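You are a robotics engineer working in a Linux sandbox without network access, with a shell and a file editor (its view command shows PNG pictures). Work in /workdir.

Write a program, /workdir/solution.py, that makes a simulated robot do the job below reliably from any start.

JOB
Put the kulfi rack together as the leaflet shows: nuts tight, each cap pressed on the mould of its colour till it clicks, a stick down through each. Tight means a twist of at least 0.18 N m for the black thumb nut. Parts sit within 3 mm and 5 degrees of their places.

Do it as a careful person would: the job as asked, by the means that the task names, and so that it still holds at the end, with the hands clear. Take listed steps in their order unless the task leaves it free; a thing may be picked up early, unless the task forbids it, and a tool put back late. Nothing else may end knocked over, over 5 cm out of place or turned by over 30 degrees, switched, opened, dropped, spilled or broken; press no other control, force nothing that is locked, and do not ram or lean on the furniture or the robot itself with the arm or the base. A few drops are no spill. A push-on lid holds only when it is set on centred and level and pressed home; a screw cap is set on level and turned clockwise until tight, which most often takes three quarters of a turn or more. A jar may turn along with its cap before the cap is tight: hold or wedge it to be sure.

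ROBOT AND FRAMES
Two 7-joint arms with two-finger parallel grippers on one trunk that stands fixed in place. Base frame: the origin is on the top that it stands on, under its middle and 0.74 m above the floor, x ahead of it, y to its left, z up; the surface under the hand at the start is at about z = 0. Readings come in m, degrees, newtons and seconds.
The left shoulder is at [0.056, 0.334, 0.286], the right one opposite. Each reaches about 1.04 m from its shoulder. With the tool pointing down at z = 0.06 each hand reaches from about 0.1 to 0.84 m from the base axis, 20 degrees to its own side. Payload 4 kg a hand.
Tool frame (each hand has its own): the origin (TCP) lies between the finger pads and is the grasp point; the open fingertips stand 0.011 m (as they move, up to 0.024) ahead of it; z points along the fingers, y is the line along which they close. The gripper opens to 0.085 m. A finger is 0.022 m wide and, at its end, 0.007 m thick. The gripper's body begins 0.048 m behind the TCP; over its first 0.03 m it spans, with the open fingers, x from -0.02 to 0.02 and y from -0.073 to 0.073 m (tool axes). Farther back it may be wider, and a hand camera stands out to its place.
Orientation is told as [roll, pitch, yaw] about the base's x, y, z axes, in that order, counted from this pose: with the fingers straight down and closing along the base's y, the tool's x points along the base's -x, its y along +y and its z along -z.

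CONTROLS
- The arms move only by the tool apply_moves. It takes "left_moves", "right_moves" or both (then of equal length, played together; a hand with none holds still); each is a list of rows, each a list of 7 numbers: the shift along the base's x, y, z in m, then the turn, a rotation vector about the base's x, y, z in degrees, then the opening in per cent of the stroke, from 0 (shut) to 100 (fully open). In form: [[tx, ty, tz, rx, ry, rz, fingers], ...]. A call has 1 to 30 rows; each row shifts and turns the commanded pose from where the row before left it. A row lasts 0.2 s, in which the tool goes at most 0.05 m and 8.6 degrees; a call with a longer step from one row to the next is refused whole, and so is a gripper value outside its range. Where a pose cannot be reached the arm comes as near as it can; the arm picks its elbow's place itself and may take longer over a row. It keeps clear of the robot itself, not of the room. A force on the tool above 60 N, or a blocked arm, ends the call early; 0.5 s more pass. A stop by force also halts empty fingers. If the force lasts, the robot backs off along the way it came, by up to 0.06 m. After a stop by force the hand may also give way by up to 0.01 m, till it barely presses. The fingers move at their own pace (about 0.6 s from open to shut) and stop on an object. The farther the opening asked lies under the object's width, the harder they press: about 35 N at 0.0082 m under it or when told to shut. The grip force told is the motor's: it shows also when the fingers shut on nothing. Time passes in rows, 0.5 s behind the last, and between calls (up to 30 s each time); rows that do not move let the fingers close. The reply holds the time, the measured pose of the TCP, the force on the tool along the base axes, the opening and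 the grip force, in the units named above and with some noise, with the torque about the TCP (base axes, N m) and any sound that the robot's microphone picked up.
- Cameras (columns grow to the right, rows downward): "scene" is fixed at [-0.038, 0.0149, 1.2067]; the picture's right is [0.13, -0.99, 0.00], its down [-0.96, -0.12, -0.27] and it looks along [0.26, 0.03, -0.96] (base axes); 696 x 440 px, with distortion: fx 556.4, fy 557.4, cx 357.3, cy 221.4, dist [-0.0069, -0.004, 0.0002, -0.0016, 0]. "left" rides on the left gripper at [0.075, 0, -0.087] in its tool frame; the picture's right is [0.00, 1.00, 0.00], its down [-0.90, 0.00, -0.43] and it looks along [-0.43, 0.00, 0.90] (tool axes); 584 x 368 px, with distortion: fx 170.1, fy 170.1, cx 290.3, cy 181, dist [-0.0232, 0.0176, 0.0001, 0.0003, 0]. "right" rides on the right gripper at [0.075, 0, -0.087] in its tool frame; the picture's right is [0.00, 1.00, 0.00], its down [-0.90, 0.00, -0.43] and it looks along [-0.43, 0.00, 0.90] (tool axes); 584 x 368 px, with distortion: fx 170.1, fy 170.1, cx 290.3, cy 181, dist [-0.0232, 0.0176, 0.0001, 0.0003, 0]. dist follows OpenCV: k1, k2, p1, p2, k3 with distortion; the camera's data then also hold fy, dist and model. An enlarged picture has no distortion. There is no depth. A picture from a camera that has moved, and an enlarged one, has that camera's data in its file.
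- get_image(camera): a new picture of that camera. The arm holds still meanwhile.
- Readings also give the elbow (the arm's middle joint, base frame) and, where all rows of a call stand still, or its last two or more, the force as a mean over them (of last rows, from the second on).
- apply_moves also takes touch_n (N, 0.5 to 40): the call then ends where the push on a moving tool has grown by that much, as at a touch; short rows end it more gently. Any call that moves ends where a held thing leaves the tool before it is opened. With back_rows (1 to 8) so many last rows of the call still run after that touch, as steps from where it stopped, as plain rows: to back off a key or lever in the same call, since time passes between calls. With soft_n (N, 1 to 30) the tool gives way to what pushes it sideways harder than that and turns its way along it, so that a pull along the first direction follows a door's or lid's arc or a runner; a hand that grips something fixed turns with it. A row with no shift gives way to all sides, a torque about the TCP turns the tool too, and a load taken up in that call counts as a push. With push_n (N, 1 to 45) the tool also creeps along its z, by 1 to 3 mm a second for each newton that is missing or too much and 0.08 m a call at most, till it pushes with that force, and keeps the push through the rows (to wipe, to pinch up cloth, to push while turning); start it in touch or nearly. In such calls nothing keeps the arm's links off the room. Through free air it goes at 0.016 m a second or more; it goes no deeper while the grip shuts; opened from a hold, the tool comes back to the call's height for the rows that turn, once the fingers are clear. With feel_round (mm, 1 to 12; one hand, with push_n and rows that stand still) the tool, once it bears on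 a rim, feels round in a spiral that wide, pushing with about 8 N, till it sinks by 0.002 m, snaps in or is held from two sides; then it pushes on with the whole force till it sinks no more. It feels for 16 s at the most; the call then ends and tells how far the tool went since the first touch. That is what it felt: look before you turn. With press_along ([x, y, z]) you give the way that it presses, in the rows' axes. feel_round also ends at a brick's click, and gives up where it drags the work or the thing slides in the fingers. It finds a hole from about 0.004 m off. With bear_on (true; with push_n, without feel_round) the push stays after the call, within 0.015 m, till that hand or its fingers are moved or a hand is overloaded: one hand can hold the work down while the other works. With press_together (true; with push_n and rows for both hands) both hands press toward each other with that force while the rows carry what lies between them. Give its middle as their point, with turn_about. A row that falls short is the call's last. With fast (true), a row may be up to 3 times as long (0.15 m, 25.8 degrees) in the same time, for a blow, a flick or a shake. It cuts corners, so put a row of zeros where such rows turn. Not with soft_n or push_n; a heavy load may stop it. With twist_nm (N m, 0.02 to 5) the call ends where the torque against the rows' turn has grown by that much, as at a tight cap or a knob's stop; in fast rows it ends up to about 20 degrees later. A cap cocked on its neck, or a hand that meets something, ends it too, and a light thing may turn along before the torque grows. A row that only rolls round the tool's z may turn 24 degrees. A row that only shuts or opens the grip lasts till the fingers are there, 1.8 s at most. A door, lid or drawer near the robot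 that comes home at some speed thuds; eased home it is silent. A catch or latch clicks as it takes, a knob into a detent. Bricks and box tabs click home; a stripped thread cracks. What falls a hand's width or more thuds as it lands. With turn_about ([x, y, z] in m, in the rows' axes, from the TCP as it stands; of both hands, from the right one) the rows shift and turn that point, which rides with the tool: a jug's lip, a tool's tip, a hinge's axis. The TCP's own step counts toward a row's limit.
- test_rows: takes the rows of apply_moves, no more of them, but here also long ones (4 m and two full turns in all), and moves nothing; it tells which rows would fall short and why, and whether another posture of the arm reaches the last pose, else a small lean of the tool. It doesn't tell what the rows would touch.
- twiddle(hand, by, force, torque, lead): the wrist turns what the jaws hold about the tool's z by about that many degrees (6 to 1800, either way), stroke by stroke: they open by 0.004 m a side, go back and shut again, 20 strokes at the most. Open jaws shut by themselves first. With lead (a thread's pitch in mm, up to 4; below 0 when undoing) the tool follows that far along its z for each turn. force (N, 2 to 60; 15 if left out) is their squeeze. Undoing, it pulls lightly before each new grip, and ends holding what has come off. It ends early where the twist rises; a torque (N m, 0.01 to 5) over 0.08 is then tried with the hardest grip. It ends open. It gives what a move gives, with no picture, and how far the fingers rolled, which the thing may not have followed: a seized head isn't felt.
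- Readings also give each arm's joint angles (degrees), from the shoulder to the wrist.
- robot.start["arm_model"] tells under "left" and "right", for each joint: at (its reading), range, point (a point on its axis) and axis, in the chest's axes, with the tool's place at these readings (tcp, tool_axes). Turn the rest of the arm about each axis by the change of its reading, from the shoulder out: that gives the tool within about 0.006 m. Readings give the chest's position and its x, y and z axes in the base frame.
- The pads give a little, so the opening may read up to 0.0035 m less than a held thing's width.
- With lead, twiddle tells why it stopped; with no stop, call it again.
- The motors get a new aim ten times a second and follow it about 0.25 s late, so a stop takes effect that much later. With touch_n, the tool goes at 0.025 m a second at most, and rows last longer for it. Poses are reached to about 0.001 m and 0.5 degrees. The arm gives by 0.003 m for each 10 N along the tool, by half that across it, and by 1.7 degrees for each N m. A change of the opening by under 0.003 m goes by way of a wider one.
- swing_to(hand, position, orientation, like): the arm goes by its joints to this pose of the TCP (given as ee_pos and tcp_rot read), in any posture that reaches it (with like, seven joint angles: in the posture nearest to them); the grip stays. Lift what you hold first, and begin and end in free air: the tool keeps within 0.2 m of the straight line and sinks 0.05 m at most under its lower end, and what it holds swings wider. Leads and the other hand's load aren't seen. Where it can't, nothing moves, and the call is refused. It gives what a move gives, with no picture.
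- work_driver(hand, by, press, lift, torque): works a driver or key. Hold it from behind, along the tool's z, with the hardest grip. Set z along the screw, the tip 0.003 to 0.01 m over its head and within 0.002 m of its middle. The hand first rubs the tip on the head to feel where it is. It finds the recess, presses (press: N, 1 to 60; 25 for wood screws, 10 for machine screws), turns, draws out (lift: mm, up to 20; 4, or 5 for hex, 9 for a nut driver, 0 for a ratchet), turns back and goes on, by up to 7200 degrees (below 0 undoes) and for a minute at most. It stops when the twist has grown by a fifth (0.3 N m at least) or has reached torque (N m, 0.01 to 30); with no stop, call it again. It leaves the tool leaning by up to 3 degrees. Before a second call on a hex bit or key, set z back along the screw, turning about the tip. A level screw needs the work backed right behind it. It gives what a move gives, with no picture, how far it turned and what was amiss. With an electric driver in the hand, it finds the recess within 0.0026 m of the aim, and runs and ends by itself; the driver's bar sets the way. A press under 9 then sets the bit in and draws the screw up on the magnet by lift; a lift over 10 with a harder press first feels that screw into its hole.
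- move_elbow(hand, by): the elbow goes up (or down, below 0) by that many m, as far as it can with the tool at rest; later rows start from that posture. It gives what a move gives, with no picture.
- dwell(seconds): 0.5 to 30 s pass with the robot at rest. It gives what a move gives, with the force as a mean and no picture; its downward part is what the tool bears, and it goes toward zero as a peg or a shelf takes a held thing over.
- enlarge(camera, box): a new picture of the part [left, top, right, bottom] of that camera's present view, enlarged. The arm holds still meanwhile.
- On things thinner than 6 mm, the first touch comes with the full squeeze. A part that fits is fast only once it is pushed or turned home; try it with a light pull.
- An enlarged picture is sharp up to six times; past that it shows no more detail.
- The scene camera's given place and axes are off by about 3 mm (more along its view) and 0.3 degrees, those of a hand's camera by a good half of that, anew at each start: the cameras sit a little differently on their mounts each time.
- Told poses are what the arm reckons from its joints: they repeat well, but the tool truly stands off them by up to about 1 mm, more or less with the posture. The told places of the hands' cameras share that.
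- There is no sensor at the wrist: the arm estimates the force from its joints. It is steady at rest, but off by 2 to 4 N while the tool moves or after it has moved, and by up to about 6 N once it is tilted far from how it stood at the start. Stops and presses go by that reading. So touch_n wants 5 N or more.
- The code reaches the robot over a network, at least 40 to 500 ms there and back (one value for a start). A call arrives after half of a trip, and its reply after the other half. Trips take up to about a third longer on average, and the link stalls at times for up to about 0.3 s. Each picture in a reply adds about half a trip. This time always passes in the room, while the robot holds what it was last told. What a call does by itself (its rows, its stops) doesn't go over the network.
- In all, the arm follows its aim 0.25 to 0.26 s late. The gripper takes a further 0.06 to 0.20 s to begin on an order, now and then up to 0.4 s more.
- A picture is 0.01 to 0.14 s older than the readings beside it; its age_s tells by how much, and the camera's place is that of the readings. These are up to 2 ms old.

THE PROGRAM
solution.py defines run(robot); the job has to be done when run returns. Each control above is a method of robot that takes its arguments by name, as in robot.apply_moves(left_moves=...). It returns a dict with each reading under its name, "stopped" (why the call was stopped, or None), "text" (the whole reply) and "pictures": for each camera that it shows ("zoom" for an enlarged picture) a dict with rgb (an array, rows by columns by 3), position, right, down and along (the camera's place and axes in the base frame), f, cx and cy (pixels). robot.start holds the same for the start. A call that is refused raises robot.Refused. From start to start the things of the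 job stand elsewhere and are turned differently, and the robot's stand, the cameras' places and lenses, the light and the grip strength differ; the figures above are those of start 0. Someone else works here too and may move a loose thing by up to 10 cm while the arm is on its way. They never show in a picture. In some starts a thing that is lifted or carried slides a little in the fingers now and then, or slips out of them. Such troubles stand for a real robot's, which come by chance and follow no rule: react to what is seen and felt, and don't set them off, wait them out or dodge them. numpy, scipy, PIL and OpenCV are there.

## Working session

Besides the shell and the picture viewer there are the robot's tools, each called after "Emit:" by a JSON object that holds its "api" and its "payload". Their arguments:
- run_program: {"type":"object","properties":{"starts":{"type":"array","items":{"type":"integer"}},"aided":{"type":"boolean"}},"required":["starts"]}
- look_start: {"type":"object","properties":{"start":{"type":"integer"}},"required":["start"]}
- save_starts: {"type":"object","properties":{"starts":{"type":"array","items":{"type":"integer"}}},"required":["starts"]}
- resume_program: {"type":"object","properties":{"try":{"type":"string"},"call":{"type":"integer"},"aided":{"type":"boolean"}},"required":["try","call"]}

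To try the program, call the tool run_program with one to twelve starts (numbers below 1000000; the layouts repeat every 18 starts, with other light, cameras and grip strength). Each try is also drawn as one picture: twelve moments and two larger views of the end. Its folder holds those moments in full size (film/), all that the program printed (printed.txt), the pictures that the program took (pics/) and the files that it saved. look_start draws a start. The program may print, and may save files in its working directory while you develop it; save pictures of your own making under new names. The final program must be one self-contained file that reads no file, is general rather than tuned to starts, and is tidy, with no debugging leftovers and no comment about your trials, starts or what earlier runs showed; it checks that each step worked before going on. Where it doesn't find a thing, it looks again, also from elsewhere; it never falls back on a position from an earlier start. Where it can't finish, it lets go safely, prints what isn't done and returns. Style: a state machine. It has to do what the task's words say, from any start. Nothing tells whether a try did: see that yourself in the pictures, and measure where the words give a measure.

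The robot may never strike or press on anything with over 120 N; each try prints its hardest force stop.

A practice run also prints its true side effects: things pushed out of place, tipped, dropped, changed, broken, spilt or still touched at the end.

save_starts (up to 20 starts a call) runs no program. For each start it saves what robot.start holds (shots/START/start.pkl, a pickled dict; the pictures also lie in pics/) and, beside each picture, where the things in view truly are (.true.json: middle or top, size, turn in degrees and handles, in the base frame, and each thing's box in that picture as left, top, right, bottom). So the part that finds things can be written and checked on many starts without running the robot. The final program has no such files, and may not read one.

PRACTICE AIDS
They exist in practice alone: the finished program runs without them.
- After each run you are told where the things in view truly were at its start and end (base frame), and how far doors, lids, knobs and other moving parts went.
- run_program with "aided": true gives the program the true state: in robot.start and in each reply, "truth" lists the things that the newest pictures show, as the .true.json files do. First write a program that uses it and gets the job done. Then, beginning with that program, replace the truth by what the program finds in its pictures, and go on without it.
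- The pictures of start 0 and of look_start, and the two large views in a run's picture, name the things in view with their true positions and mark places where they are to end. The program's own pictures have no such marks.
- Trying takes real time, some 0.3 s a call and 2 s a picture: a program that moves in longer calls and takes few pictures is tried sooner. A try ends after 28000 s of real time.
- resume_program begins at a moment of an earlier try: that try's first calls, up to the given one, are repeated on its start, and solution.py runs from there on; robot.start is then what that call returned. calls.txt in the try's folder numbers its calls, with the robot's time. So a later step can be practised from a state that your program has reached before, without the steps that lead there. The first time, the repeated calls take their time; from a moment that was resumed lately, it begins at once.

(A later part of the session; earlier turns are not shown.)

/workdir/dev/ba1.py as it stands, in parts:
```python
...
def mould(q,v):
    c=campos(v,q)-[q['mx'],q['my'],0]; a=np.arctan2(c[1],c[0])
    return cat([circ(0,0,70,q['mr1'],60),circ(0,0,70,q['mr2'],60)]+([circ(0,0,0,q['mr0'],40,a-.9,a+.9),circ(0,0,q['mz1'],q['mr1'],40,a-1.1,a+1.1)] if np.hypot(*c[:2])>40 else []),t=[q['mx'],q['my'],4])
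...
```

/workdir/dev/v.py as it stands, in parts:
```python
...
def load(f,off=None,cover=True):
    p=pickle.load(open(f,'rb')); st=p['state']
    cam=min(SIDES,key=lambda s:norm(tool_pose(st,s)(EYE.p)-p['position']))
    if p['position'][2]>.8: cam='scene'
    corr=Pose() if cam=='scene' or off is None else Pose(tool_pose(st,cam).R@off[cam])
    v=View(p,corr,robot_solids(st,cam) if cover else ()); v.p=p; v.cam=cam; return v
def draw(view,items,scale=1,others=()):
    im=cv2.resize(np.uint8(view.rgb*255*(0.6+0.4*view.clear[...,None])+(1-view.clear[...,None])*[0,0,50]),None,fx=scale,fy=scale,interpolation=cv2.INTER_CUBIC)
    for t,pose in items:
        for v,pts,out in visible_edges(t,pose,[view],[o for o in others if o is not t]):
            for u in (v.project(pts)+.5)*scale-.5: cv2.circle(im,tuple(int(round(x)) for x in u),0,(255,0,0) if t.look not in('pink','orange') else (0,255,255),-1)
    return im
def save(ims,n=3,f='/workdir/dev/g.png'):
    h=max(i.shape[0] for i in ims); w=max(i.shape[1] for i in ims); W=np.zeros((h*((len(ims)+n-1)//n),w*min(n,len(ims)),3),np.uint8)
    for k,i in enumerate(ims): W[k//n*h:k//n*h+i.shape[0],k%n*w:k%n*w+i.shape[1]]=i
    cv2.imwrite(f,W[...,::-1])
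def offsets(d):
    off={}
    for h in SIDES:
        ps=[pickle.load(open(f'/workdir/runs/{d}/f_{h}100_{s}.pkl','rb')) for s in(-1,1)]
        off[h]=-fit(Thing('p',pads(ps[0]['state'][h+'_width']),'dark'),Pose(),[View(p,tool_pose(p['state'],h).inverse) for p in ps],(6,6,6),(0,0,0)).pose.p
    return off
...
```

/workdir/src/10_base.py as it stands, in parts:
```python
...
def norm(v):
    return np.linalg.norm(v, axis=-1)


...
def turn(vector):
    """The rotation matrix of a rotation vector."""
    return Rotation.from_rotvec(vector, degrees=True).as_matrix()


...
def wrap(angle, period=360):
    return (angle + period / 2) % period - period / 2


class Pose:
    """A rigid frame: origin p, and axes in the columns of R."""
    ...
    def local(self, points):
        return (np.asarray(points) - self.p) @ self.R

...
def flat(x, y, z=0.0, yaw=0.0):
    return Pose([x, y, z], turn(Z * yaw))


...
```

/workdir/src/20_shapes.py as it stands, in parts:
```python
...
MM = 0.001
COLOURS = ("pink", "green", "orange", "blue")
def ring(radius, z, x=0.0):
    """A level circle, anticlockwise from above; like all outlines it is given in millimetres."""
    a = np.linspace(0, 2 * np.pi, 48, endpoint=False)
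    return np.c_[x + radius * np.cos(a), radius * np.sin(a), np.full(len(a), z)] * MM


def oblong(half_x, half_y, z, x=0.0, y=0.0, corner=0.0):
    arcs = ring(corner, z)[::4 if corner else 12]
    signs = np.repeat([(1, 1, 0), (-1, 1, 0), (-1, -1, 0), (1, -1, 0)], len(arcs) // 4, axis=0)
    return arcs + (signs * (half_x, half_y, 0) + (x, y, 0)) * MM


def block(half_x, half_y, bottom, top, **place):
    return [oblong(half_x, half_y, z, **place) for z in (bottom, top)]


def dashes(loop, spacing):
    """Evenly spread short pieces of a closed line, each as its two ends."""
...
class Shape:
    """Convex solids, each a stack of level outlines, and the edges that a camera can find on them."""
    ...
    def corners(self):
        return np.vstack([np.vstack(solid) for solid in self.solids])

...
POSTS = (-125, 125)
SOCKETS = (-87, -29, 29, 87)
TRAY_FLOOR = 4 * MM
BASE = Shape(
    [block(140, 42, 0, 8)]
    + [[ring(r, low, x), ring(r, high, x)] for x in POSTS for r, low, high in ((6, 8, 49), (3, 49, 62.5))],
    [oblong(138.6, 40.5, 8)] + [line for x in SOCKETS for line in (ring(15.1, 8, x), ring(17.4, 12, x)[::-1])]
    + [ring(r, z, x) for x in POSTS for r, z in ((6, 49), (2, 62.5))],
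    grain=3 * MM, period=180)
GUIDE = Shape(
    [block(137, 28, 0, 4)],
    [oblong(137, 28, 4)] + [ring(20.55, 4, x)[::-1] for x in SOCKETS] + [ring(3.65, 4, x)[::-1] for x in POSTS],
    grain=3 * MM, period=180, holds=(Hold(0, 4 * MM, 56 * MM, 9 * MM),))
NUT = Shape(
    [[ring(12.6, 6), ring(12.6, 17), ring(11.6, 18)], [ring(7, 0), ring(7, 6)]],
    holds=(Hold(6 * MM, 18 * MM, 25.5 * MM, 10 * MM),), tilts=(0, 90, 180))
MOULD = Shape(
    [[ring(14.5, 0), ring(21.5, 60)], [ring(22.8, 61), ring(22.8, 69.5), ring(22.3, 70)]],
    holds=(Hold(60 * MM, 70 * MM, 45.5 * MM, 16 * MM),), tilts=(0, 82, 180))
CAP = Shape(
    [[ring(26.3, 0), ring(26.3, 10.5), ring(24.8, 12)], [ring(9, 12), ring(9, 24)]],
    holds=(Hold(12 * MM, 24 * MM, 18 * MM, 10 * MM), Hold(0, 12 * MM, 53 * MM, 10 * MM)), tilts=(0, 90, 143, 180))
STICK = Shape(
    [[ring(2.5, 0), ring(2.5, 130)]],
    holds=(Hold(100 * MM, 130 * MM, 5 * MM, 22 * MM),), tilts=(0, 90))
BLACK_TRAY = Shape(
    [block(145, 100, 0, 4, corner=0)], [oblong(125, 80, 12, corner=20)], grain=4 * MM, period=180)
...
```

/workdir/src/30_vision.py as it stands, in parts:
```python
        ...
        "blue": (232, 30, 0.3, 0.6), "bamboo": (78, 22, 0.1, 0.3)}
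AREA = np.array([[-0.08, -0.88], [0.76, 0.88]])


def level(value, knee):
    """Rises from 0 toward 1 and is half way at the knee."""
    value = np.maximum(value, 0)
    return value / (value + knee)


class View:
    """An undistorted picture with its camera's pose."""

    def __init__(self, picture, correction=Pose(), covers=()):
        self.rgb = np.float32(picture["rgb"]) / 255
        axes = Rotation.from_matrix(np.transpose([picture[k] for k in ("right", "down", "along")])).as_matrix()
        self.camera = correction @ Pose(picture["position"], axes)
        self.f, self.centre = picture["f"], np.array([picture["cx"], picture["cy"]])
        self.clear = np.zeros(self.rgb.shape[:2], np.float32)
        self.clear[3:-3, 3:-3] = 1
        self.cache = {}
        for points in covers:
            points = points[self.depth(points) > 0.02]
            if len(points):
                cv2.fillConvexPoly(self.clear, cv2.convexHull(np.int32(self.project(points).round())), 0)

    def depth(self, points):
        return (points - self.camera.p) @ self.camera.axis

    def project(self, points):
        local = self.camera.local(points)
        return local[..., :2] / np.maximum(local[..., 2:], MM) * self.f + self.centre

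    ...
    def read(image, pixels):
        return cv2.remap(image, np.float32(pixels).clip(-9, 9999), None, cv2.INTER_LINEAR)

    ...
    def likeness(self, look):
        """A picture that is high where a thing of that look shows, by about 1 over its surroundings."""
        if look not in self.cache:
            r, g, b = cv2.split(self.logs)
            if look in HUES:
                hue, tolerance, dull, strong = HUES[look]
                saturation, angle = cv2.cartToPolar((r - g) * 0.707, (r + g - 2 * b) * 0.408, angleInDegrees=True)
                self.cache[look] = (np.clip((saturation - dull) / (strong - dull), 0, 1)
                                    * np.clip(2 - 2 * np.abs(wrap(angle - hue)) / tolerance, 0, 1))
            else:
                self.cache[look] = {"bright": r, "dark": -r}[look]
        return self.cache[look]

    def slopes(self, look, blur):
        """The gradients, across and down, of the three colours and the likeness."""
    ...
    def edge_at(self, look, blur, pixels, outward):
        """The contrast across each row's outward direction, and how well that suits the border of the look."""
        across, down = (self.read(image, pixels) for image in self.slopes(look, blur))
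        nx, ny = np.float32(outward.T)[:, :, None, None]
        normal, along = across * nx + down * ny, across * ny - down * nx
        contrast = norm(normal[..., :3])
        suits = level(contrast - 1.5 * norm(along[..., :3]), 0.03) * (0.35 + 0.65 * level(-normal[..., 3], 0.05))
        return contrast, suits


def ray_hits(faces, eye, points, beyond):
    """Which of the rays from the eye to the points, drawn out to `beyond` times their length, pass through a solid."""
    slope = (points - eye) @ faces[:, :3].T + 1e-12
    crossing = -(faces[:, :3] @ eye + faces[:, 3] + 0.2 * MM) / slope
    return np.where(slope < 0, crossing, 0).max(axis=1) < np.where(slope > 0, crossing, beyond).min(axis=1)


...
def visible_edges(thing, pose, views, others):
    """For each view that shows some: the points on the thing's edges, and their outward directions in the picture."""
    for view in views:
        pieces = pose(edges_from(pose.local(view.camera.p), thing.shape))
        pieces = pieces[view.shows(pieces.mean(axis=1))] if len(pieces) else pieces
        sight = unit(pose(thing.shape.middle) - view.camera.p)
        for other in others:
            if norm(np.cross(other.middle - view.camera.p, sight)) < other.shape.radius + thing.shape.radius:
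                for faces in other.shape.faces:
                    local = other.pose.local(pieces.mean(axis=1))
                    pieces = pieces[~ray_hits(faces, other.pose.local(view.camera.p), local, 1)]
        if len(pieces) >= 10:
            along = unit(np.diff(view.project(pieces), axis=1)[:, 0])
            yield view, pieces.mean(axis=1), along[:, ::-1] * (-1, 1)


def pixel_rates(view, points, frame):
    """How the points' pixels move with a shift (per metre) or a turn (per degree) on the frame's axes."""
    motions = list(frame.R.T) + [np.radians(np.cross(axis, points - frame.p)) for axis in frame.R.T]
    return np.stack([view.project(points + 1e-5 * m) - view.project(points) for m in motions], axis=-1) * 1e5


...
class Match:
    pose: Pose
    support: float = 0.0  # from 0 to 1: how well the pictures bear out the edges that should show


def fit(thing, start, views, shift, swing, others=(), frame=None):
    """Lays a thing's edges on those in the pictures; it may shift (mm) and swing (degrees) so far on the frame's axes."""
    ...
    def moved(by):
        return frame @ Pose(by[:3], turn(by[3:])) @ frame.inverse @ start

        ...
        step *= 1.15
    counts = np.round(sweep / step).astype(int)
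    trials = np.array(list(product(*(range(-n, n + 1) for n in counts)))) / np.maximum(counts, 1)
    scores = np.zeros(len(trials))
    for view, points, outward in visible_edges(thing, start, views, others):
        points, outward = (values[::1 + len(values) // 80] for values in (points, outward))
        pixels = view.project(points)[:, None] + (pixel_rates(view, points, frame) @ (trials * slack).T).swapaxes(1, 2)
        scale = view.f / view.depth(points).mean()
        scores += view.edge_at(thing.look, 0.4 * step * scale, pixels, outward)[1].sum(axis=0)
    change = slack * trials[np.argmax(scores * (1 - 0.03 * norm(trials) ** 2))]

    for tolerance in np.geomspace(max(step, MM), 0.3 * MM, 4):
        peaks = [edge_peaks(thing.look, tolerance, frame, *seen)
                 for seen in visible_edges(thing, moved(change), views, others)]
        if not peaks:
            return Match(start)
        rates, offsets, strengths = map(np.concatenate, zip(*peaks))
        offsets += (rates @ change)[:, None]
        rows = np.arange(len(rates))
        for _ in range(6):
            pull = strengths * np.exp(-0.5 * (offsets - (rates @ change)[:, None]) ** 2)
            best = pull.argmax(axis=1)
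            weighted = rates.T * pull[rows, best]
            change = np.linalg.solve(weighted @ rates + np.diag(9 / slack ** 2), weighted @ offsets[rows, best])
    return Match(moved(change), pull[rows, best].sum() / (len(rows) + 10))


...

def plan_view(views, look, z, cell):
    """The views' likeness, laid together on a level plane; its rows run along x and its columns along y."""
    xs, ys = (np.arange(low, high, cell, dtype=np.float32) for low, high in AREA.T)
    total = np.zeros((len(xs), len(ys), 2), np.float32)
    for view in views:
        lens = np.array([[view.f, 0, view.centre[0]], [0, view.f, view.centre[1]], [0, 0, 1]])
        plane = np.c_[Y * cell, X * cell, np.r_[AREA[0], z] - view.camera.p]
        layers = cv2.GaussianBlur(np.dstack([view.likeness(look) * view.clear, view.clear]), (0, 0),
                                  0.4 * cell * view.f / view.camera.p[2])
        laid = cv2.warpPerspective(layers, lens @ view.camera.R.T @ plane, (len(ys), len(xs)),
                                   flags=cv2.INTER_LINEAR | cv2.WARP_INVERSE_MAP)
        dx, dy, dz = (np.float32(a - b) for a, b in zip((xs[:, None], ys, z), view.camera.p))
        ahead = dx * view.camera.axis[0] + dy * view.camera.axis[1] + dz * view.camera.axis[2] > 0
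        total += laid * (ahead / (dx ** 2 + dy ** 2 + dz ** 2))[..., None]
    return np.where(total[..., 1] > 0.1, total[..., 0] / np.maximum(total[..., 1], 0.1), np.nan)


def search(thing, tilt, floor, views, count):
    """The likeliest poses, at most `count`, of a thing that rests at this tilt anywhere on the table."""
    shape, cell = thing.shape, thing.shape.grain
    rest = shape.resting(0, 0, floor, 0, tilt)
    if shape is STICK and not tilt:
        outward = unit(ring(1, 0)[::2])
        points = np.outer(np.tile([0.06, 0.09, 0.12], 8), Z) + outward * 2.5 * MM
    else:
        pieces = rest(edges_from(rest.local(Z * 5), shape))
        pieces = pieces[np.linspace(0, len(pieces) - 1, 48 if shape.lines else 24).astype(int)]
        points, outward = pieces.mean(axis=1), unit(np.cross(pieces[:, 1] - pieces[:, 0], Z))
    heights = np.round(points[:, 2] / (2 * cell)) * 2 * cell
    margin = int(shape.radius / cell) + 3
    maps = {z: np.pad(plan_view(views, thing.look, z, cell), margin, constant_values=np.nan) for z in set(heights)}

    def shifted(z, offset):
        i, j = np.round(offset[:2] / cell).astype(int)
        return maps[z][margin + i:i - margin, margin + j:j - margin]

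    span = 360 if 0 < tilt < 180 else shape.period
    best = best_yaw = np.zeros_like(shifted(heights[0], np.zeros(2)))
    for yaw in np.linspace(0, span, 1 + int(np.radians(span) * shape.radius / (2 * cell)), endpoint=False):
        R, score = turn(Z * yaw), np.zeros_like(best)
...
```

View /workdir/dev/g.png

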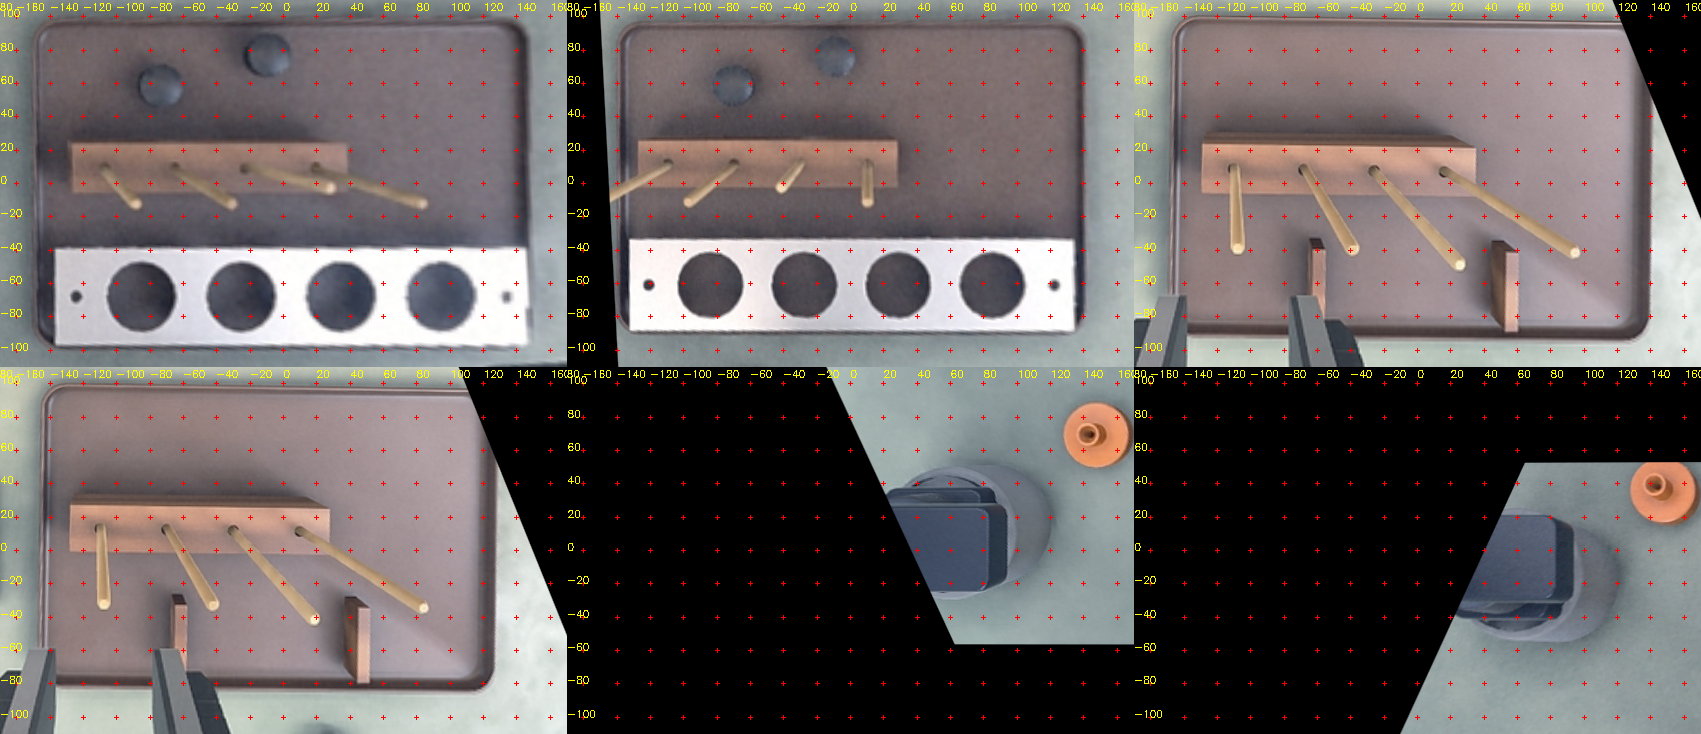

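```bash
cd /workdir && sed -n '/^def run/,$p' runs/013_start12/solution.py; sed -n '/^def run/,$p' runs/015_start12/solution.py; cut -c1-260 runs/015_start12/printed.txt | tail -12; python3 -c "
import pickle
p=pickle.load(open('runs/012_start12/m3.pkl','rb')); print(list(p['state'])); print(p['state']['text'])"; grep -h snap runs/012_start12/printed.txt | cut -c1-400
```

```text
def run(robot):
    b=B(robot); h='right'; P=np.array([.3509,-.1525,.088])
    def roll(a,g,rate=23.5,tag='',**kw):
        n=int(np.ceil(abs(a)/rate)); b.grip[h]=g
        r=b.rows(h,[[0,0,0,*(b.R(h)[:,2]*a/n),g]]*n,**kw); b.sync(h)
        if tag: b.show(h,tag,r)
        return r
    b.go(h,g=42,tag='')
    for k in range(6):
        roll(-280,42)
        b.go(h,P-[0,0,.00078*k+.0004],down(b.st['right_tcp_rot'][2]),tag='')
        b.go(h,g=26,tag='grip')
        r=roll(280,26,tag='roll',twist_nm=0.25)
    b.tr('nut',h); b.tr('base',h)
    b.go(h,g=42,tag=''); roll(-300,42); b.go(h,P-[0,0,.005],down(b.st['right_tcp_rot'][2]),tag=''); b.go(h,g=0,tag='grip')
    roll(190,0,tag='r')
    for k in range(22):
        roll(4,0); r=b.up(robot.dwell(seconds=0.5)); print(b.st['right_tcp_rot'][2],b.st['right_ft_torque'][2],r.get('heard'),end=' | ')
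        if k%4==3: b.tr('nut',h); b.tr('base',h)
def run(robot):
    b=B(robot); h='right'
    def roll(a,g,rate=23.5,tag='',**kw):
        n=int(np.ceil(abs(a)/rate)); b.grip[h]=g
        r=b.rows(h,[[0,0,0,*(b.R(h)[:,2]*a/n),g]]*n,**kw); b.sync(h)
        return r
    def rep(tag,r):
        T=robot.get_image(camera=h)['truth']; print(tag,b.st['right_tcp_rot'][2],b.st['right_ft_torque'][2],r.get('heard'),(r['stopped'] or '')[:70],b.st['right_width'],[(t['yaw'],t['centre']) for t in things(T,'nut')[:1]+things(T,'base')])
    b.go(h,g=42,tag=''); roll(-260,42); b.go(h,[.3515,-.1535,.0828],down(b.st['right_tcp_rot'][2]),tag=''); b.go(h,g=0,tag='')
    for tw in (.15,.15,.2,.2,.25,.25,.3,.3,.35,.4,.45,.5,.6,.7):
        r=roll(20,0,rate=2,twist_nm=tw); rep(tw,r)
0.2 -37.5 -0.07 None stopped in row 2 (right hand): the torque grew by the amount asked; th 0.0259 [(-72.0, [0.352, -0.154, 0.062]), (-91.0, [0.354, -0.029, 0.031])]
0.2 -40.3 -0.11 None stopped in row 3 (right hand): the torque grew by the amount asked; th 0.0259 [(-75.0, [0.352, -0.154, 0.062]), (-91.0, [0.354, -0.029, 0.031])]
0.25 -41.8 -0.14 None stopped in row 3 (right hand): the torque grew by the amount asked; th 0.0259 [(-77.0, [0.352, -0.154, 0.062]), (-91.0, [0.354, -0.029, 0.031])]
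0.25 -43.0 -0.19 None stopped in row 3 (right hand): the torque grew by the amount asked; th 0.0259 [(-78.0, [0.351, -0.154, 0.062]), (-91.0, [0.354, -0.029, 0.031])]
0.3 -44.4 -0.19 None stopped in row 3 (right hand): the torque grew by the amount asked; th 0.0259 [(-80.0, [0.351, -0.154, 0.062]), (-91.0, [0.354, -0.029, 0.031])]
0.3 -45.2 0.01 None stopped in row 2 (right hand): the torque grew by the amount asked; th 0.0259 [(-80.0, [0.351, -0.154, 0.062]), (-91.0, [0.354, -0.029, 0.031])]
0.35 -45.9 -0.1 None stopped in row 3 (right hand): the torque grew by the amount asked; th 0.0259 [(-81.0, [0.351, -0.154, 0.062]), (-91.0, [0.354, -0.029, 0.031])]
0.4 -56.7 -0.2 None stopped in row 7 (right hand): the torque grew by the amount asked; th 0.0259 [(-92.0, [0.351, -0.154, 0.062]), (-91.0, [0.354, -0.029, 0.031])]
0.45 -57.6 -0.15 None stopped in row 3 (right hand): the torque grew by the amount asked; th 0.0256 [(-93.0, [0.351, -0.154, 0.062]), (-91.0, [0.354, -0.029, 0.031])]
0.5 -58.9 -0.06 None stopped in row 3 (right hand): the torque grew by the amount asked; th 0.0256 [(-96.0, [0.351, -0.154, 0.062]), (-91.0, [0.354, -0.029, 0.031])]
0.6 -63.8 -0.04 None stopped in row 4 (right hand): the torque grew by the amount asked; th 0.0259 [(-98.0, [0.351, -0.154, 0.062]), (-91.0, [0.353, -0.029, 0.031])]
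0.7 -82.6 0.33 None  0.0253 [(-99.0, [0.351, -0.154, 0.062]), (-91.0, [0.353, -0.029, 0.031])]
['stopped', 'text', 't', 'left_ee_pos', 'left_tcp_rot', 'left_contact_force', 'left_mean force', 'left_ft_torque', 'left_width', 'left_gripper_force', 'left_joint angles', 'left_elbow', 'right_ee_pos', 'right_tcp_rot', 'right_contact_force', 'right_mean force', 'right_ft_torque', 'right_width', 'right_gripper_force', 'right_joint angles', 'right_elbow', 'chest position', 'chest axes', 'fingers rolled', 'strokes', 'truth', "right joints allow a turn about the tool's z of", "left joints allow a turn about the tool's z of", 'stopped in row 2 (left hand)']
t: 325.4
left_ee_pos: [0.3532, -0.0565, 0.1493]
left_tcp_rot: [-0.2, 0.0, 88.7]
left_contact_force: [0.0, 0.2, -1.0]
left_ft_torque: [0.15, 0.1, -0.06]
left_width: 0.0531
left_gripper_force: 41.8
left_joint angles: [29.7, 38.6, -37.7, 91.3, 26.5, 59.3, 16.1]
left_elbow: [0.2877, 0.2071, 0.617]
right_ee_pos: [0.3004, -0.4997, 0.2997]
right_tcp_rot: [0.2, 0.1, 179.9]
right_contact_force: [-0.6, 0.8, 1.2]
right_ft_torque: [-0.19, -0.02, 0.04]
right_width: 0.0387
right_gripper_force: 0.0
right_joint angles: [-8.4, -1.6, 26.5, 109.5, 0.9, 71.8, 34.5]
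right_elbow: [0.0501, -0.3352, 0.7068]
left joints allow a turn about the tool's z of: [190.0, -270.0]
chest position: [-0.0001, -0.0001, 0.2858]
chest axes: [[1.0, -0.0001, 0.0], [0.0001, 1.0, 0.0], [0.0, 0.0, 1.0]]
cap t 334.3 [0.3526, -0.0564, 0.0937] [0.2, 0.0, 89.0] F [-0.5, 0.0, 0.5] T [0.14, 0.09, -0.21] w 0.0531 42.1 ['heard: snap', "stopped in row 9 (left hand): the force on the tool changed by as much as was asked; the commanded pose now lies on the row's line, as far along as the tool got"]
```

```bash
cd /workdir && python3 - <<'EOF'
s=open('src/20_shapes.py').read()
a=s.index('BLACK_TRAY = ')
s=s[:a]+'''RACK = Shape(
    BASE.solids + [block(137, 28, 49, 53)], BASE.lines + [line + Z * 49 * MM for line in GUIDE.lines],
    grain=3 * MM, period=180)
BLACK_TRAY = Shape(
    [block(140, 95, 0, 3)], [oblong(125, 79, 12, corner=20)], grain=3 * MM, period=180)
BROWN_TRAY = Shape(
    [block(145, 95, 0, 3), block(78, 14, 4, 34, x=-50, y=13)] + [block(4, 26, 4, 19, x=x, y=-64) for x in (-58, 58)],
    [oblong(130, 79, 12, corner=20), oblong(78, 14, 34, x=-50, y=13)[::-1]], grain=3 * MM, period=360)
LEAFLET = Shape(
    [[oblong(210, 96, 0), oblong(210, 1, 265, y=90)]],
    [np.vstack([oblong(210, 1, 265, y=90)[[3, 2]], oblong(210, 96, 0)[[2, 3]]])], grain=6 * MM, period=360)
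MOUNTS = Shape(
    [[ring(48, 0), ring(48, 70)], block(86, 30, 70, 105, x=-14), [ring(25, 105, 20), ring(35, 700, 20)]]
    + [[ring(50, z, 60) + Y * y for z in (0, 340)] for y in (-0.33, 0.33)], grain=4 * MM)


@dataclass(eq=False)
class Thing:
    shape: Shape
    look: str
    pose: Pose = None   # where it was last seen
    found: bool = False  # whether it is believed to be there still

    @property
    def middle(self):
        return self.pose(self.shape.middle)


@dataclass(eq=False)
class Seat:
    """A part's place in the rack."""
    name: str
    shape: Shape
    look: str
    place: Pose
    below: "Seat" = None  # the seat whose part this one rests on, where that is not the rack itself
    part: Thing = None
    done: bool = False
    tries: int = 0


def leaflet_seats():
    """The seats in the order of the leaflet's steps."""
    def at(x, z):
        return Pose([x * MM, 0, z * MM])

    guide = Seat("guide", GUIDE, "bright", at(0, 49))
    nuts = [Seat(f"{end} nut", NUT, "black", at(x, 53)) for end, x in zip(("first", "second"), POSTS)]
    moulds = [Seat(f"{colour} mould", MOULD, colour, at(x, 8)) for colour, x in zip(COLOURS, SOCKETS)]
    caps = [Seat(f"{mould.look} cap", CAP, mould.look, at(x, 70), mould) for mould, x in zip(moulds, SOCKETS)]
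    sticks = [Seat(f"stick in the {cap.name}", STICK, "bamboo", at(x, 12), cap) for cap, x in zip(caps, SOCKETS)]
    return [guide] + nuts + moulds + caps + sticks
'''
open('src/20_shapes.py','w').write(s)

s=open('src/30_vision.py').read()
s=s.replace('''        self.clear = np.zeros(self.rgb.shape[:2], np.float32)
        self.clear[3:-3, 3:-3] = 1
        self.cache = {}
        for points in covers:
            points = points[self.depth(points) > 0.02]
            if len(points):
                cv2.fillConvexPoly(self.clear, cv2.convexHull(np.int32(self.project(points).round())), 0)
''','''        self.clear = self.without(np.pad(np.ones_like(self.rgb[3:-3, 3:-3, 0]), 3), covers)
        self.cache = {}

    def without(self, mask, solids):
        """The mask, less what these clouds of points cover."""
        mask = mask.copy()
        for points in solids:
            points = points[self.depth(points) > 0.02]
            if len(points):
                cv2.fillConvexPoly(mask, cv2.convexHull(np.int32(self.project(points).round())), 0)
        return mask
''')
s=s.replace('{"bright": r, "dark": -r}[look]','{"bright": g, "dark": -g, "black": b - 2 * r}[look]')
s=s.replace('def plan_view(views, look, z, cell):','def plan_view(views, masks, look, z, cell):')
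s=s.replace('''    for view in views:
        lens''','''    for view, mask in zip(views, masks):
        lens''')
s=s.replace('[view.likeness(look) * view.clear, view.clear]','[view.likeness(look) * mask, mask]')
s=s.replace('def search(thing, tilt, floor, views, count):','def search(thing, tilt, floor, views, others, count):')
s=s.replace('''    maps = {z: np.pad(plan_view(views, thing.look, z, cell), margin, constant_values=np.nan) for z in set(heights)}
''','''    covers = [other.pose(np.vstack([dashes(loop, 4 * MM)[:, 0] for loop in solid]))
              for other in others for solid in other.shape.solids if other.pose(solid[-1])[:, 2].max() > floor + 0.01]
    masks = [view.without(view.clear, covers) for view in views]
    maps = {z: np.pad(plan_view(views, masks, thing.look, z, cell), margin, constant_values=np.nan)
            for z in set(heights)}
''')
s=s.replace('''    support: float = 0.0  # from 0 to 1: how well the pictures bear out the edges that should show
''','''    support: float = 0.0  # from 0 to 1: how well the pictures bear out the edges that should show
    shown: int = 0        # how many points on its edges should show
''')
s=s.replace('pull[rows, best].sum() / (len(rows) + 10))','pull[rows, best].sum() / (len(rows) + 10), len(rows))')
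open('src/30_vision.py','w').write(s)
EOF
cat > src/40_table.py <<'EOF'


# ------------------------------------------------------------------------------------ what stands where

SEEN, PLAIN = 0.3, 0.5  # the support at which a thing counts as seen, and at which it is beyond doubt


def follow_up(thing, start, views, others=(), reach=8):
    """Fits a resting thing near a pose, keeping its height and tilt nearly as they are."""
    if thing.shape is STICK:
        swing = (5, 5, 5)
    elif thing.shape.period and not thing.shape.holds:
        swing = (0.2, 0.2, 3)
    else:
        upright = abs(wrap(start.tilt, 180)) < 1
        swing = (0.3, 0.3, 3 * bool(thing.shape.period)) if upright else (6, 6, 10)
    return fit(thing, start, views, (reach, reach, 3), swing, others)


class Table:
    """The things on the table, as far as the cameras have shown them."""

    def __init__(self):
        self.rack = Thing(BASE, "bright")
        self.trays = [Thing(BLACK_TRAY, "dark"), Thing(BROWN_TRAY, "dark")]
        # The things of one group can be taken for each other, so they are searched for together.
        self.groups = [[Thing(LEAFLET, "bright")], [self.rack, Thing(GUIDE, "bright")], self.trays]
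        self.groups += [[Thing(CAP, colour), Thing(MOULD, colour)] for colour in COLOURS]
        self.groups += [[Thing(STICK, "bamboo") for _ in SOCKETS], [Thing(NUT, "black") for _ in POSTS]]
        self.seats = leaflet_seats()

    @property
    def things(self):
        return [thing for group in self.groups for thing in group]

    def others(self, *left_out):
        return [thing for thing in self.things if thing.found and thing not in left_out]

    def fitted(self):
        return [seat.part for seat in self.seats if seat.part]

    def loose_for(self, seat):
        return [t for t in self.things if (t.shape, t.look) == (seat.shape, seat.look) and t not in self.fitted()]

    def floor(self, point):
        """The height of the table, tray or base plate under a point."""
        for thing, height in [(tray, TRAY_FLOOR) for tray in self.trays] + [(self.rack, 8 * MM)]:
            if thing.pose and np.all(np.abs(thing.pose.local(point)[:2]) < thing.shape.corners.max(axis=0)[:2]):
                return height
        return 0.0

    def goal(self, seat):
        """Where the seat's part belongs now."""
        goal = self.rack.pose @ seat.place
        if seat.below:
            bearer = seat.below.part
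            goal.p[:2] = bearer.pose(bearer.shape.middle * 2)[:2]
        return goal

    def note(self, thing, pose):
        if thing is self.rack:
            # The base looks the same from both ends: its first socket is taken to be the one on the robot's left.
            if abs(wrap(pose.yaw - (thing.pose.yaw if thing.pose else -100))) > 90:
                pose = pose @ flat(0, 0, yaw=180)
            for part in self.fitted():
                part.pose = pose @ thing.pose.inverse @ part.pose
        thing.pose, thing.found = pose, True

    def join_guide(self, guide):
        """From here on, base and guide are one thing to the cameras."""
        self.rack.shape = RACK
        self.groups = [[thing for thing in group if thing is not guide] for group in self.groups]

    def review(self, views, near=None):
        """Checks that the loose things are where they were, and searches for those that are not."""
        for thing in self.others(*self.fitted()):
            if near is None or norm((thing.middle - near)[:2]) < 0.15 + thing.shape.radius:
                match = follow_up(thing, thing.pose, views, self.others(thing), reach=5)
                if match.shown * thing.shape.grain > 5 * thing.shape.radius and match.support < 0.7 * SEEN:
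                    thing.found = False
        for group in self.groups:
            missing = [thing for thing in group if not thing.found and (thing.pose or near is None)]
            self.locate(missing, views, fallen=False)
            self.locate([thing for thing in missing if not thing.found], views, fallen=True)

    def locate(self, missing, views, fallen):
        """Searches the views for these things, upright only or however they may have come to rest."""
        offers = []
        for thing in {thing.shape: thing for thing in missing}.values():
            floors = [0.02 if thing.shape is GUIDE else 0.0]
            floors += [0.053] if fallen and thing.shape.holds and self.rack.shape is RACK else []
            for tilt, floor in product(thing.shape.tilts if fallen else (0,), floors):
                for pose in search(thing, tilt, floor, views, self.others(), len(missing) + 2):
                    if thing.shape.holds and not floor:
                        pose = pose.shifted(Z * self.floor(pose(thing.shape.middle)))
                    for yaw in (0, 180) if thing.shape.period == 360 else (0,):
                        offers.append((thing.shape, follow_up(thing, pose @ flat(0, 0, yaw=yaw), views, self.others())))
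        for shape, match in sorted(offers, key=lambda offer: -offer[1].support):
            takers = [thing for thing in missing if thing.shape is shape and not thing.found]
            if takers and match.support > (SEEN if fallen else PLAIN) and self.vacant(takers[0], match.pose):
                self.note(takers[0], match.pose)

    def vacant(self, thing, pose):
        """Whether no other thing of that look is known to be at this place."""
        room = 0.012 if thing.shape is STICK else thing.shape.radius * (0.5 if thing.shape.period else 1.2)
        return all(norm(other.middle - pose(thing.shape.middle)) > room
                   for other in self.others(thing) if other.look == thing.look)
EOF
cat > dev/t2.py <<'EOF'
exec(open('/workdir/dev/v.py').read())
NM={v:k for k,v in globals().items() if isinstance(v,Shape)}
ims=[]
for d in sys.argv[1:]:
    off=offsets(d)
    views=[load(f,off) for f in sorted(glob.glob(f'runs/{d}/s_*.pkl'))]+[load(f'runs/{d}/sc0.pkl')]
    T={(t['name'],tuple(t['centre'])):t for v in views for t in v.p['truth']}
    tb=Table(); t0=time.time(); tb.review(views); print(d,time.time()-t0)
    for t in tb.things:
        if not t.found: print('  MISSING',NM[t.shape],t.look); continue
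        k=min(T,key=lambda k:norm(t.middle-k[1])); m=follow_up(t,t.pose,views,tb.others(t))
        print('  ',NM[t.shape],t.look,round(m.support,2),m.shown,round(t.pose.tilt),k[0],((t.middle-k[1])/MM).round(1))
    ims+=[draw(views[k],[(t,t.pose) for t in tb.others()],1,tb.others()) for k in(0,6,8)]
save(ims)
EOF
python3 dev/t2.py 016_start6 016_start3 016_start11
```

```text
Traceback (most recent call last):
  File "/workdir/dev/t2.py", line 5, in <module>
    off=offsets(d)
  File "<string>", line 24, in offsets
  File "/workdir/src/30_vision.py", line 142, in fit
    frame = frame or Pose(start(thing.shape.middle))
                                ^^^^^^^^^^^^^^^^^^
AttributeError: 'str' object has no attribute 'middle'
```

```bash
cd /workdir && sed -i "s/Thing('p',pads/Thing(pads/" dev/v.py && python3 dev/t2.py 016_start6 016_start3 016_start11
```

```text
016_start6 31.595011472702026
   LEAFLET bright 0.61 477 0 kulfi rack base [218.4 -94.4 108.7]
   BASE bright 0.62 1651 0 kulfi rack base [-0.9 -1.2  1.5]
   GUIDE bright 0.81 1435 0 holed guide [-1.4 -2.  -0.9]
   BLACK_TRAY dark 0.59 1242 0 blue mould cap [ 53.8  25.3 -14. ]
   BROWN_TRAY dark 0.5 1527 0 bamboo stick [-11.4  10.2 -47. ]
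   CAP pink 0.72 732 0 pink mould cap [-0.6 -1.6 -1.5]
   MOULD pink 0.5 648 0 pink kulfi mould [-0.6 -2.1 -1.7]
   CAP green 0.57 719 0 green mould cap [-0.2 -2.3 -1.3]
   MOULD green 0.58 672 0 green kulfi mould [-0.2 -1.7  0.9]
   CAP orange 0.59 614 0 orange mould cap [ 0.1 -2.1  1.9]
   MOULD orange 0.66 1212 0 orange kulfi mould [-0.5 -1.8  0.7]
   CAP blue 0.58 558 0 blue mould cap [-0.3 -1.8  0. ]
   MOULD blue 0.45 745 0 blue kulfi mould [-1.3 -0.8 -4. ]
   STICK bamboo 0.45 586 1 bamboo stick [-1.5 -1.4 -0.7]
   STICK bamboo 0.42 738 1 bamboo stick [-1.4 -1.2 -0.2]
   STICK bamboo 0.32 337 90 holed guide [-219.9 -413.3  -19.1]
   STICK bamboo 0.31 289 90 holed guide [-202.1 -438.7  -19.5]
   NUT black 0.48 405 180 black thumb nut [-1.  -2.6  1.8]
  MISSING NUT black
016_start3 34.63665509223938
   LEAFLET bright 0.42 348 0 kulfi rack base [205.5 -12.2 102.3]
   BASE bright 0.47 1189 0 kulfi rack base [ 1.5  0.  -1.7]
   GUIDE bright 0.75 780 0 holed guide [-0.4 -0.3 -0.8]
   BLACK_TRAY dark 0.53 1088 0 orange mould cap [-34.   48.3 -14.2]
   BROWN_TRAY dark 0.53 1003 0 bamboo stick [-11.2  10.4 -51.1]
   CAP pink 0.52 705 0 pink mould cap [1.2 0.3 0.3]
   MOULD pink 0.36 782 0 pink kulfi mould [ 1.7  0.8 -4. ]
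   CAP green 0.52 560 0 green mould cap [ 1.5  0.2 -2.4]
   MOULD green 0.36 941 0 green kulfi mould [ 2.  -0.1 -1. ]
   CAP orange 0.57 746 0 orange mould cap [ 1.5  0.8 -0.2]
   MOULD orange 0.36 513 0 orange kulfi mould [ 7.3  4.6 -0.8]
   CAP blue 0.63 680 0 blue mould cap [ 1.8  0.5 -1. ]
   MOULD blue 0.49 850 0 blue kulfi mould [ 1.8  0.8 -3.5]
   STICK bamboo 0.32 725 89 holed guide [-197.6 -427.3  -19.4]
  MISSING STICK bamboo
  MISSING STICK bamboo
  MISSING STICK bamboo
   NUT black 0.56 371 0 black thumb nut [-0.3 -0.1 -0.7]
   NUT black 0.53 313 0 black thumb nut [-0.4 -0.4 -1.6]
016_start11 43.81326866149902
   LEAFLET bright 0.42 344 0 kulfi rack base [198.8   1.3 102.1]
   BASE bright 0.47 933 0 kulfi rack base [-1.2  0.8 -0.1]
   GUIDE bright 0.75 1316 0 holed guide [-1.1  0.5 -1.9]
   BLACK_TRAY dark 0.5 1135 0 pink mould cap [ 57.6   0.3 -13.3]
   BROWN_TRAY dark 0.47 1328 0 bamboo stick [-12.   10.8 -52.9]
   CAP pink 0.49 621 0 pink mould cap [ 0.3 -3.3  0. ]
   MOULD pink 0.41 300 0 pink kulfi mould [-3.1  3.   0.3]
   CAP green 0.57 846 0 green mould cap [ 0.3 -3.1 -2.6]
   MOULD green 0.31 713 0 green kulfi mould [ 1.  -3.1 -2.8]
   CAP orange 0.61 930 0 orange mould cap [ 0.3 -3.1  0.2]
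   MOULD orange 0.33 780 0 orange kulfi mould [ 0.7 -3.9 -3.1]
   CAP blue 0.53 434 0 blue mould cap [ 1.4 -3.3  0.7]
   MOULD blue 0.43 1196 0 blue kulfi mould [ 1.5 -1.6 -4.4]
   STICK bamboo 0.39 628 3 bamboo stick [ 0.5  4.9 -0.1]
   STICK bamboo 0.38 688 91 black thumb nut [ -76.2 -401.7   -6.5]
   STICK bamboo 0.38 530 1 bamboo stick [-1.7  1.2 -1.1]
   STICK bamboo 0.38 635 90 black thumb nut [ -75.8 -422.2   -6. ]
   NUT black 0.46 254 180 black thumb nut [-2.3 -0.1  1.7]
  MISSING NUT black
```

```bash
cd /workdir && python3 - <<'EOF'
s=open('src/30_vision.py').read()
s=s.replace('''    def __init__(self, picture, correction=Pose(), covers=()):
''','''    def __init__(self, picture, side, correction, covers=()):
        self.side = side
''')
a=s.index('        """The contrast across each'); b=s.index('def ray_hits')
s=s[:a]+'''        """Across each row's outward direction: the contrast, how clean an edge it is, and how the likeness drops."""
        across, down = (self.read(image, pixels) for image in self.slopes(look, blur))
        nx, ny = np.float32(outward.T)[:, :, None, None]
        normal, along = across * nx + down * ny, across * ny - down * nx
        contrast = norm(normal[..., :3])
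        return contrast, level(contrast - 1.5 * norm(along[..., :3]), 0.02), level(-normal[..., 3], 0.05)


'''+s[b:]
s=s.replace('''        scores += view.edge_at(thing.look, 0.4 * step * scale, pixels, outward)[1].sum(axis=0)
''','''        _, clean, drop = view.edge_at(thing.look, 0.4 * step * scale, pixels, outward)
        scores += (clean * (0.3 + 0.7 * drop)).sum(axis=0)
''')
a=s.index('    change = slack * trials'); b=s.index('def plan_view')
s=s[:a]+'''
    # Each hand's camera may also be turned a little on its mount: two more unknowns for each.
    change = np.r_[slack * trials[np.argmax(scores * (1 - 0.03 * norm(trials) ** 2))], np.zeros(4)]
    firmness = np.diag(9 / np.r_[slack, np.full(4, 0.8)] ** 2)
    for tolerance in np.geomspace(max(step, 1.5 * MM), 0.3 * MM, 4):
        peaks = [edge_peaks(thing.look, tolerance, frame, change, *seen)
                 for seen in visible_edges(thing, moved(change), views, others)]
        if not peaks:
            return Match(start)
        rates, offsets, strengths = map(np.concatenate, zip(*peaks))
        rows = np.arange(len(rates))
        for _ in range(8):
            pull = strengths * np.exp(-0.5 * (offsets - (rates @ change)[:, None]) ** 2)
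            best = pull.argmax(axis=1)
            weighted = rates.T * pull[rows, best] * 40 / len(rows)
            change = np.linalg.solve(weighted @ rates + firmness, weighted @ offsets[rows, best])
    return Match(moved(change), pull[rows, best].sum() / (len(rows) + 10), len(rows))


def edge_peaks(look, tolerance, frame, change, view, points, outward):
    """The edges beside each point: how the point moves across them, their offsets (in tolerances) and strengths."""
    depth = view.depth(points)
    width = max(1.0, tolerance * view.f / depth.mean())
    swivel = outward * (np.radians(view.f) * (1 - PAD_DEPTH / depth))[:, None]
    rates = np.hstack([np.einsum("ni,nik->nk", outward, pixel_rates(view, points, frame))]
                      + [swivel * (side == view.side) for side in SIDES]) / width
    offsets = np.linspace(-3, 3, 19) + (rates[:, 6:] @ change[6:])[:, None]
    pixels = view.project(points)[:, None] + outward[:, None] * offsets[..., None] * width
    contrast, clean, drop = view.edge_at(look, width / 3, pixels, outward)
    before, here, after = contrast[:, :-2], contrast[:, 1:-1], contrast[:, 2:]
    crest = (here > before) & (here >= after)
    between = crest * (after - before) / np.maximum(4 * here - 2 * before - 2 * after, 1e-9) / 3
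    return (rates, offsets[:, 1:-1] + between + (rates[:, :6] @ change[:6])[:, None],
            (clean * (0.3 + 0.7 * drop))[:, 1:-1] * crest)


'''+s[b:]
s=s.replace('turn(by[3:])','turn(by[3:6])')
s=s.replace('AREA = np.array([[-0.08, -0.88], [0.76, 0.88]])','AREA = np.array([[-0.08, -0.88], [0.76, 0.88]])\nPAD_DEPTH = 0.115  # how far the finger pads, on which a hand\'s camera is trued, are ahead of it')
open('src/30_vision.py','w').write(s)
s=open('dev/v.py').read()
s=s.replace('View(p,corr,','View(p,cam,corr,').replace("View(p,tool_pose","View(p,h,tool_pose"); open('dev/v.py','w').write(s)
s=open('dev/t2.py').read()
s=s.replace("+[load(f'runs/{d}/sc0.pkl')]","").replace('(0,6,8)','(0,1,5)'); open('dev/t2.py','w').write(s)
EOF
python3 dev/t2.py 016_start6 016_start3 016_start11
```

```text
016_start6 34.858038663864136
   LEAFLET bright 0.61 325 0 kulfi rack base [220.2 -94.6 101.6]
   BASE bright 0.74 1114 0 kulfi rack base [-0.9 -1.5  0.5]
   GUIDE bright 0.88 1206 0 holed guide [-1.4 -2.7 -0.4]
   BLACK_TRAY dark 0.7 964 0 blue mould cap [ 53.8  25.3 -14.4]
   BROWN_TRAY dark 0.51 1254 0 bamboo stick [-10.9   8.  -52.1]
   CAP pink 0.84 590 0 pink mould cap [-0.5 -1.5 -0.4]
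   MOULD pink 0.5 483 0 pink kulfi mould [ 0.4 -1.7 -0.5]
   CAP green 0.7 534 0 green mould cap [-0.7 -1.6 -0.4]
   MOULD green 0.69 428 0 green kulfi mould [-0.4 -1.7  0.2]
   CAP orange 0.73 432 0 orange mould cap [-0.7 -2.1  0.4]
   MOULD orange 0.72 960 0 orange kulfi mould [-0.3 -1.8  0.3]
   CAP blue 0.72 372 0 blue mould cap [-0.2 -2.  -0.1]
   MOULD blue 0.47 500 0 blue kulfi mould [-1.9 -1.3 -0.6]
   STICK bamboo 0.58 415 1 bamboo stick [-2.8 -2.2 -0.1]
   STICK bamboo 0.5 575 1 bamboo stick [-2.2 -0.  -0.1]
   STICK bamboo 0.34 287 90 holed guide [-201.6 -439.   -19.4]
   STICK bamboo 0.33 339 90 holed guide [-219.1 -413.1  -19.2]
   NUT black 0.57 303 180 black thumb nut [-1.  -2.1  0.4]
   NUT black 0.38 101 0 bamboo stick [ -34.7 -326.   -60.1]
016_start3 20.00429677963257
   LEAFLET bright 0.61 190 0 kulfi rack base [200.8 -14.  101.2]
   BASE bright 0.74 663 0 kulfi rack base [ 1.2 -0.  -0.3]
   GUIDE bright 0.89 644 0 holed guide [-0.4 -0.5 -0.1]
   BLACK_TRAY dark 0.64 776 0 orange mould cap [-34.2  48.1 -14.2]
   BROWN_TRAY dark 0.66 717 0 bamboo stick [-11.1  10.3 -51.4]
   CAP pink 0.68 521 0 pink mould cap [ 0.7 -0.  -0. ]
   MOULD pink 0.47 513 0 pink kulfi mould [ 3.2  1.1 -0.9]
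   CAP green 0.71 372 0 green mould cap [ 1.9  1.  -0.6]
   MOULD green 0.51 672 0 green kulfi mould [ 1.1 -0.1 -0.2]
   CAP orange 0.71 558 0 orange mould cap [ 1.2  0.7 -0.1]
   MOULD orange 0.52 250 0 orange kulfi mould [ 1.7 -0.   0.1]
   CAP blue 0.8 493 0 blue mould cap [ 2.8  0.7 -0.1]
   MOULD blue 0.62 739 0 blue kulfi mould [ 1.7  1.1 -0.1]
   STICK bamboo 0.42 207 0 bamboo stick [-1.8 12.4  0. ]
   STICK bamboo 0.21 691 90 holed guide [-218.8 -355.1  -19.3]
   STICK bamboo 0.21 787 90 holed guide [-218.8 -378.   -19.3]
   STICK bamboo 0.21 786 90 holed guide [-218.8 -400.   -19.3]
   NUT black 0.8 262 0 black thumb nut [-0.8 -0.2 -0.3]
   NUT black 0.78 202 0 black thumb nut [-1.5 -1.1 -0.5]
016_start11 26.90144443511963
   LEAFLET bright 0.55 190 0 kulfi rack base [199.2   1.8 101.5]
   BASE bright 0.62 486 0 kulfi rack base [ 0.1 -0.6  1.1]
   GUIDE bright 0.86 1007 0 holed guide [-0.8  0.  -0.2]
   BLACK_TRAY dark 0.59 823 0 pink mould cap [ 58.    0.1 -13.8]
   BROWN_TRAY dark 0.51 1031 0 bamboo stick [-11.3  10.6 -51.9]
   CAP pink 0.68 436 0 pink mould cap [ 0.9 -3.3 -0. ]
  MISSING MOULD pink
   CAP green 0.68 716 0 green mould cap [ 1.6 -2.8 -0.3]
   MOULD green 0.47 455 0 green kulfi mould [ 0.5 -2.7 -0.4]
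   CAP orange 0.77 744 0 orange mould cap [ 0.7 -3.4  0. ]
   MOULD orange 0.44 523 0 orange kulfi mould [ 2.8 -3.2 -0.6]
   CAP blue 0.73 338 0 blue mould cap [ 1.8 -3.2  0. ]
   MOULD blue 0.52 948 0 blue kulfi mould [ 1.4 -1.4 -0.1]
   STICK bamboo 0.57 414 1 bamboo stick [-1.8  0.8 -0.2]
   STICK bamboo 0.57 415 2 bamboo stick [-4.2  0.  -0.1]
   STICK bamboo 0.49 414 1 bamboo stick [-3.2  2.2 -0.2]
   STICK bamboo 0.41 687 91 black thumb nut [ -76.  -402.6   -6.3]
   NUT black 0.7 155 0 black thumb nut [ 0.6 -0.4 -0.1]
  MISSING NUT black
```

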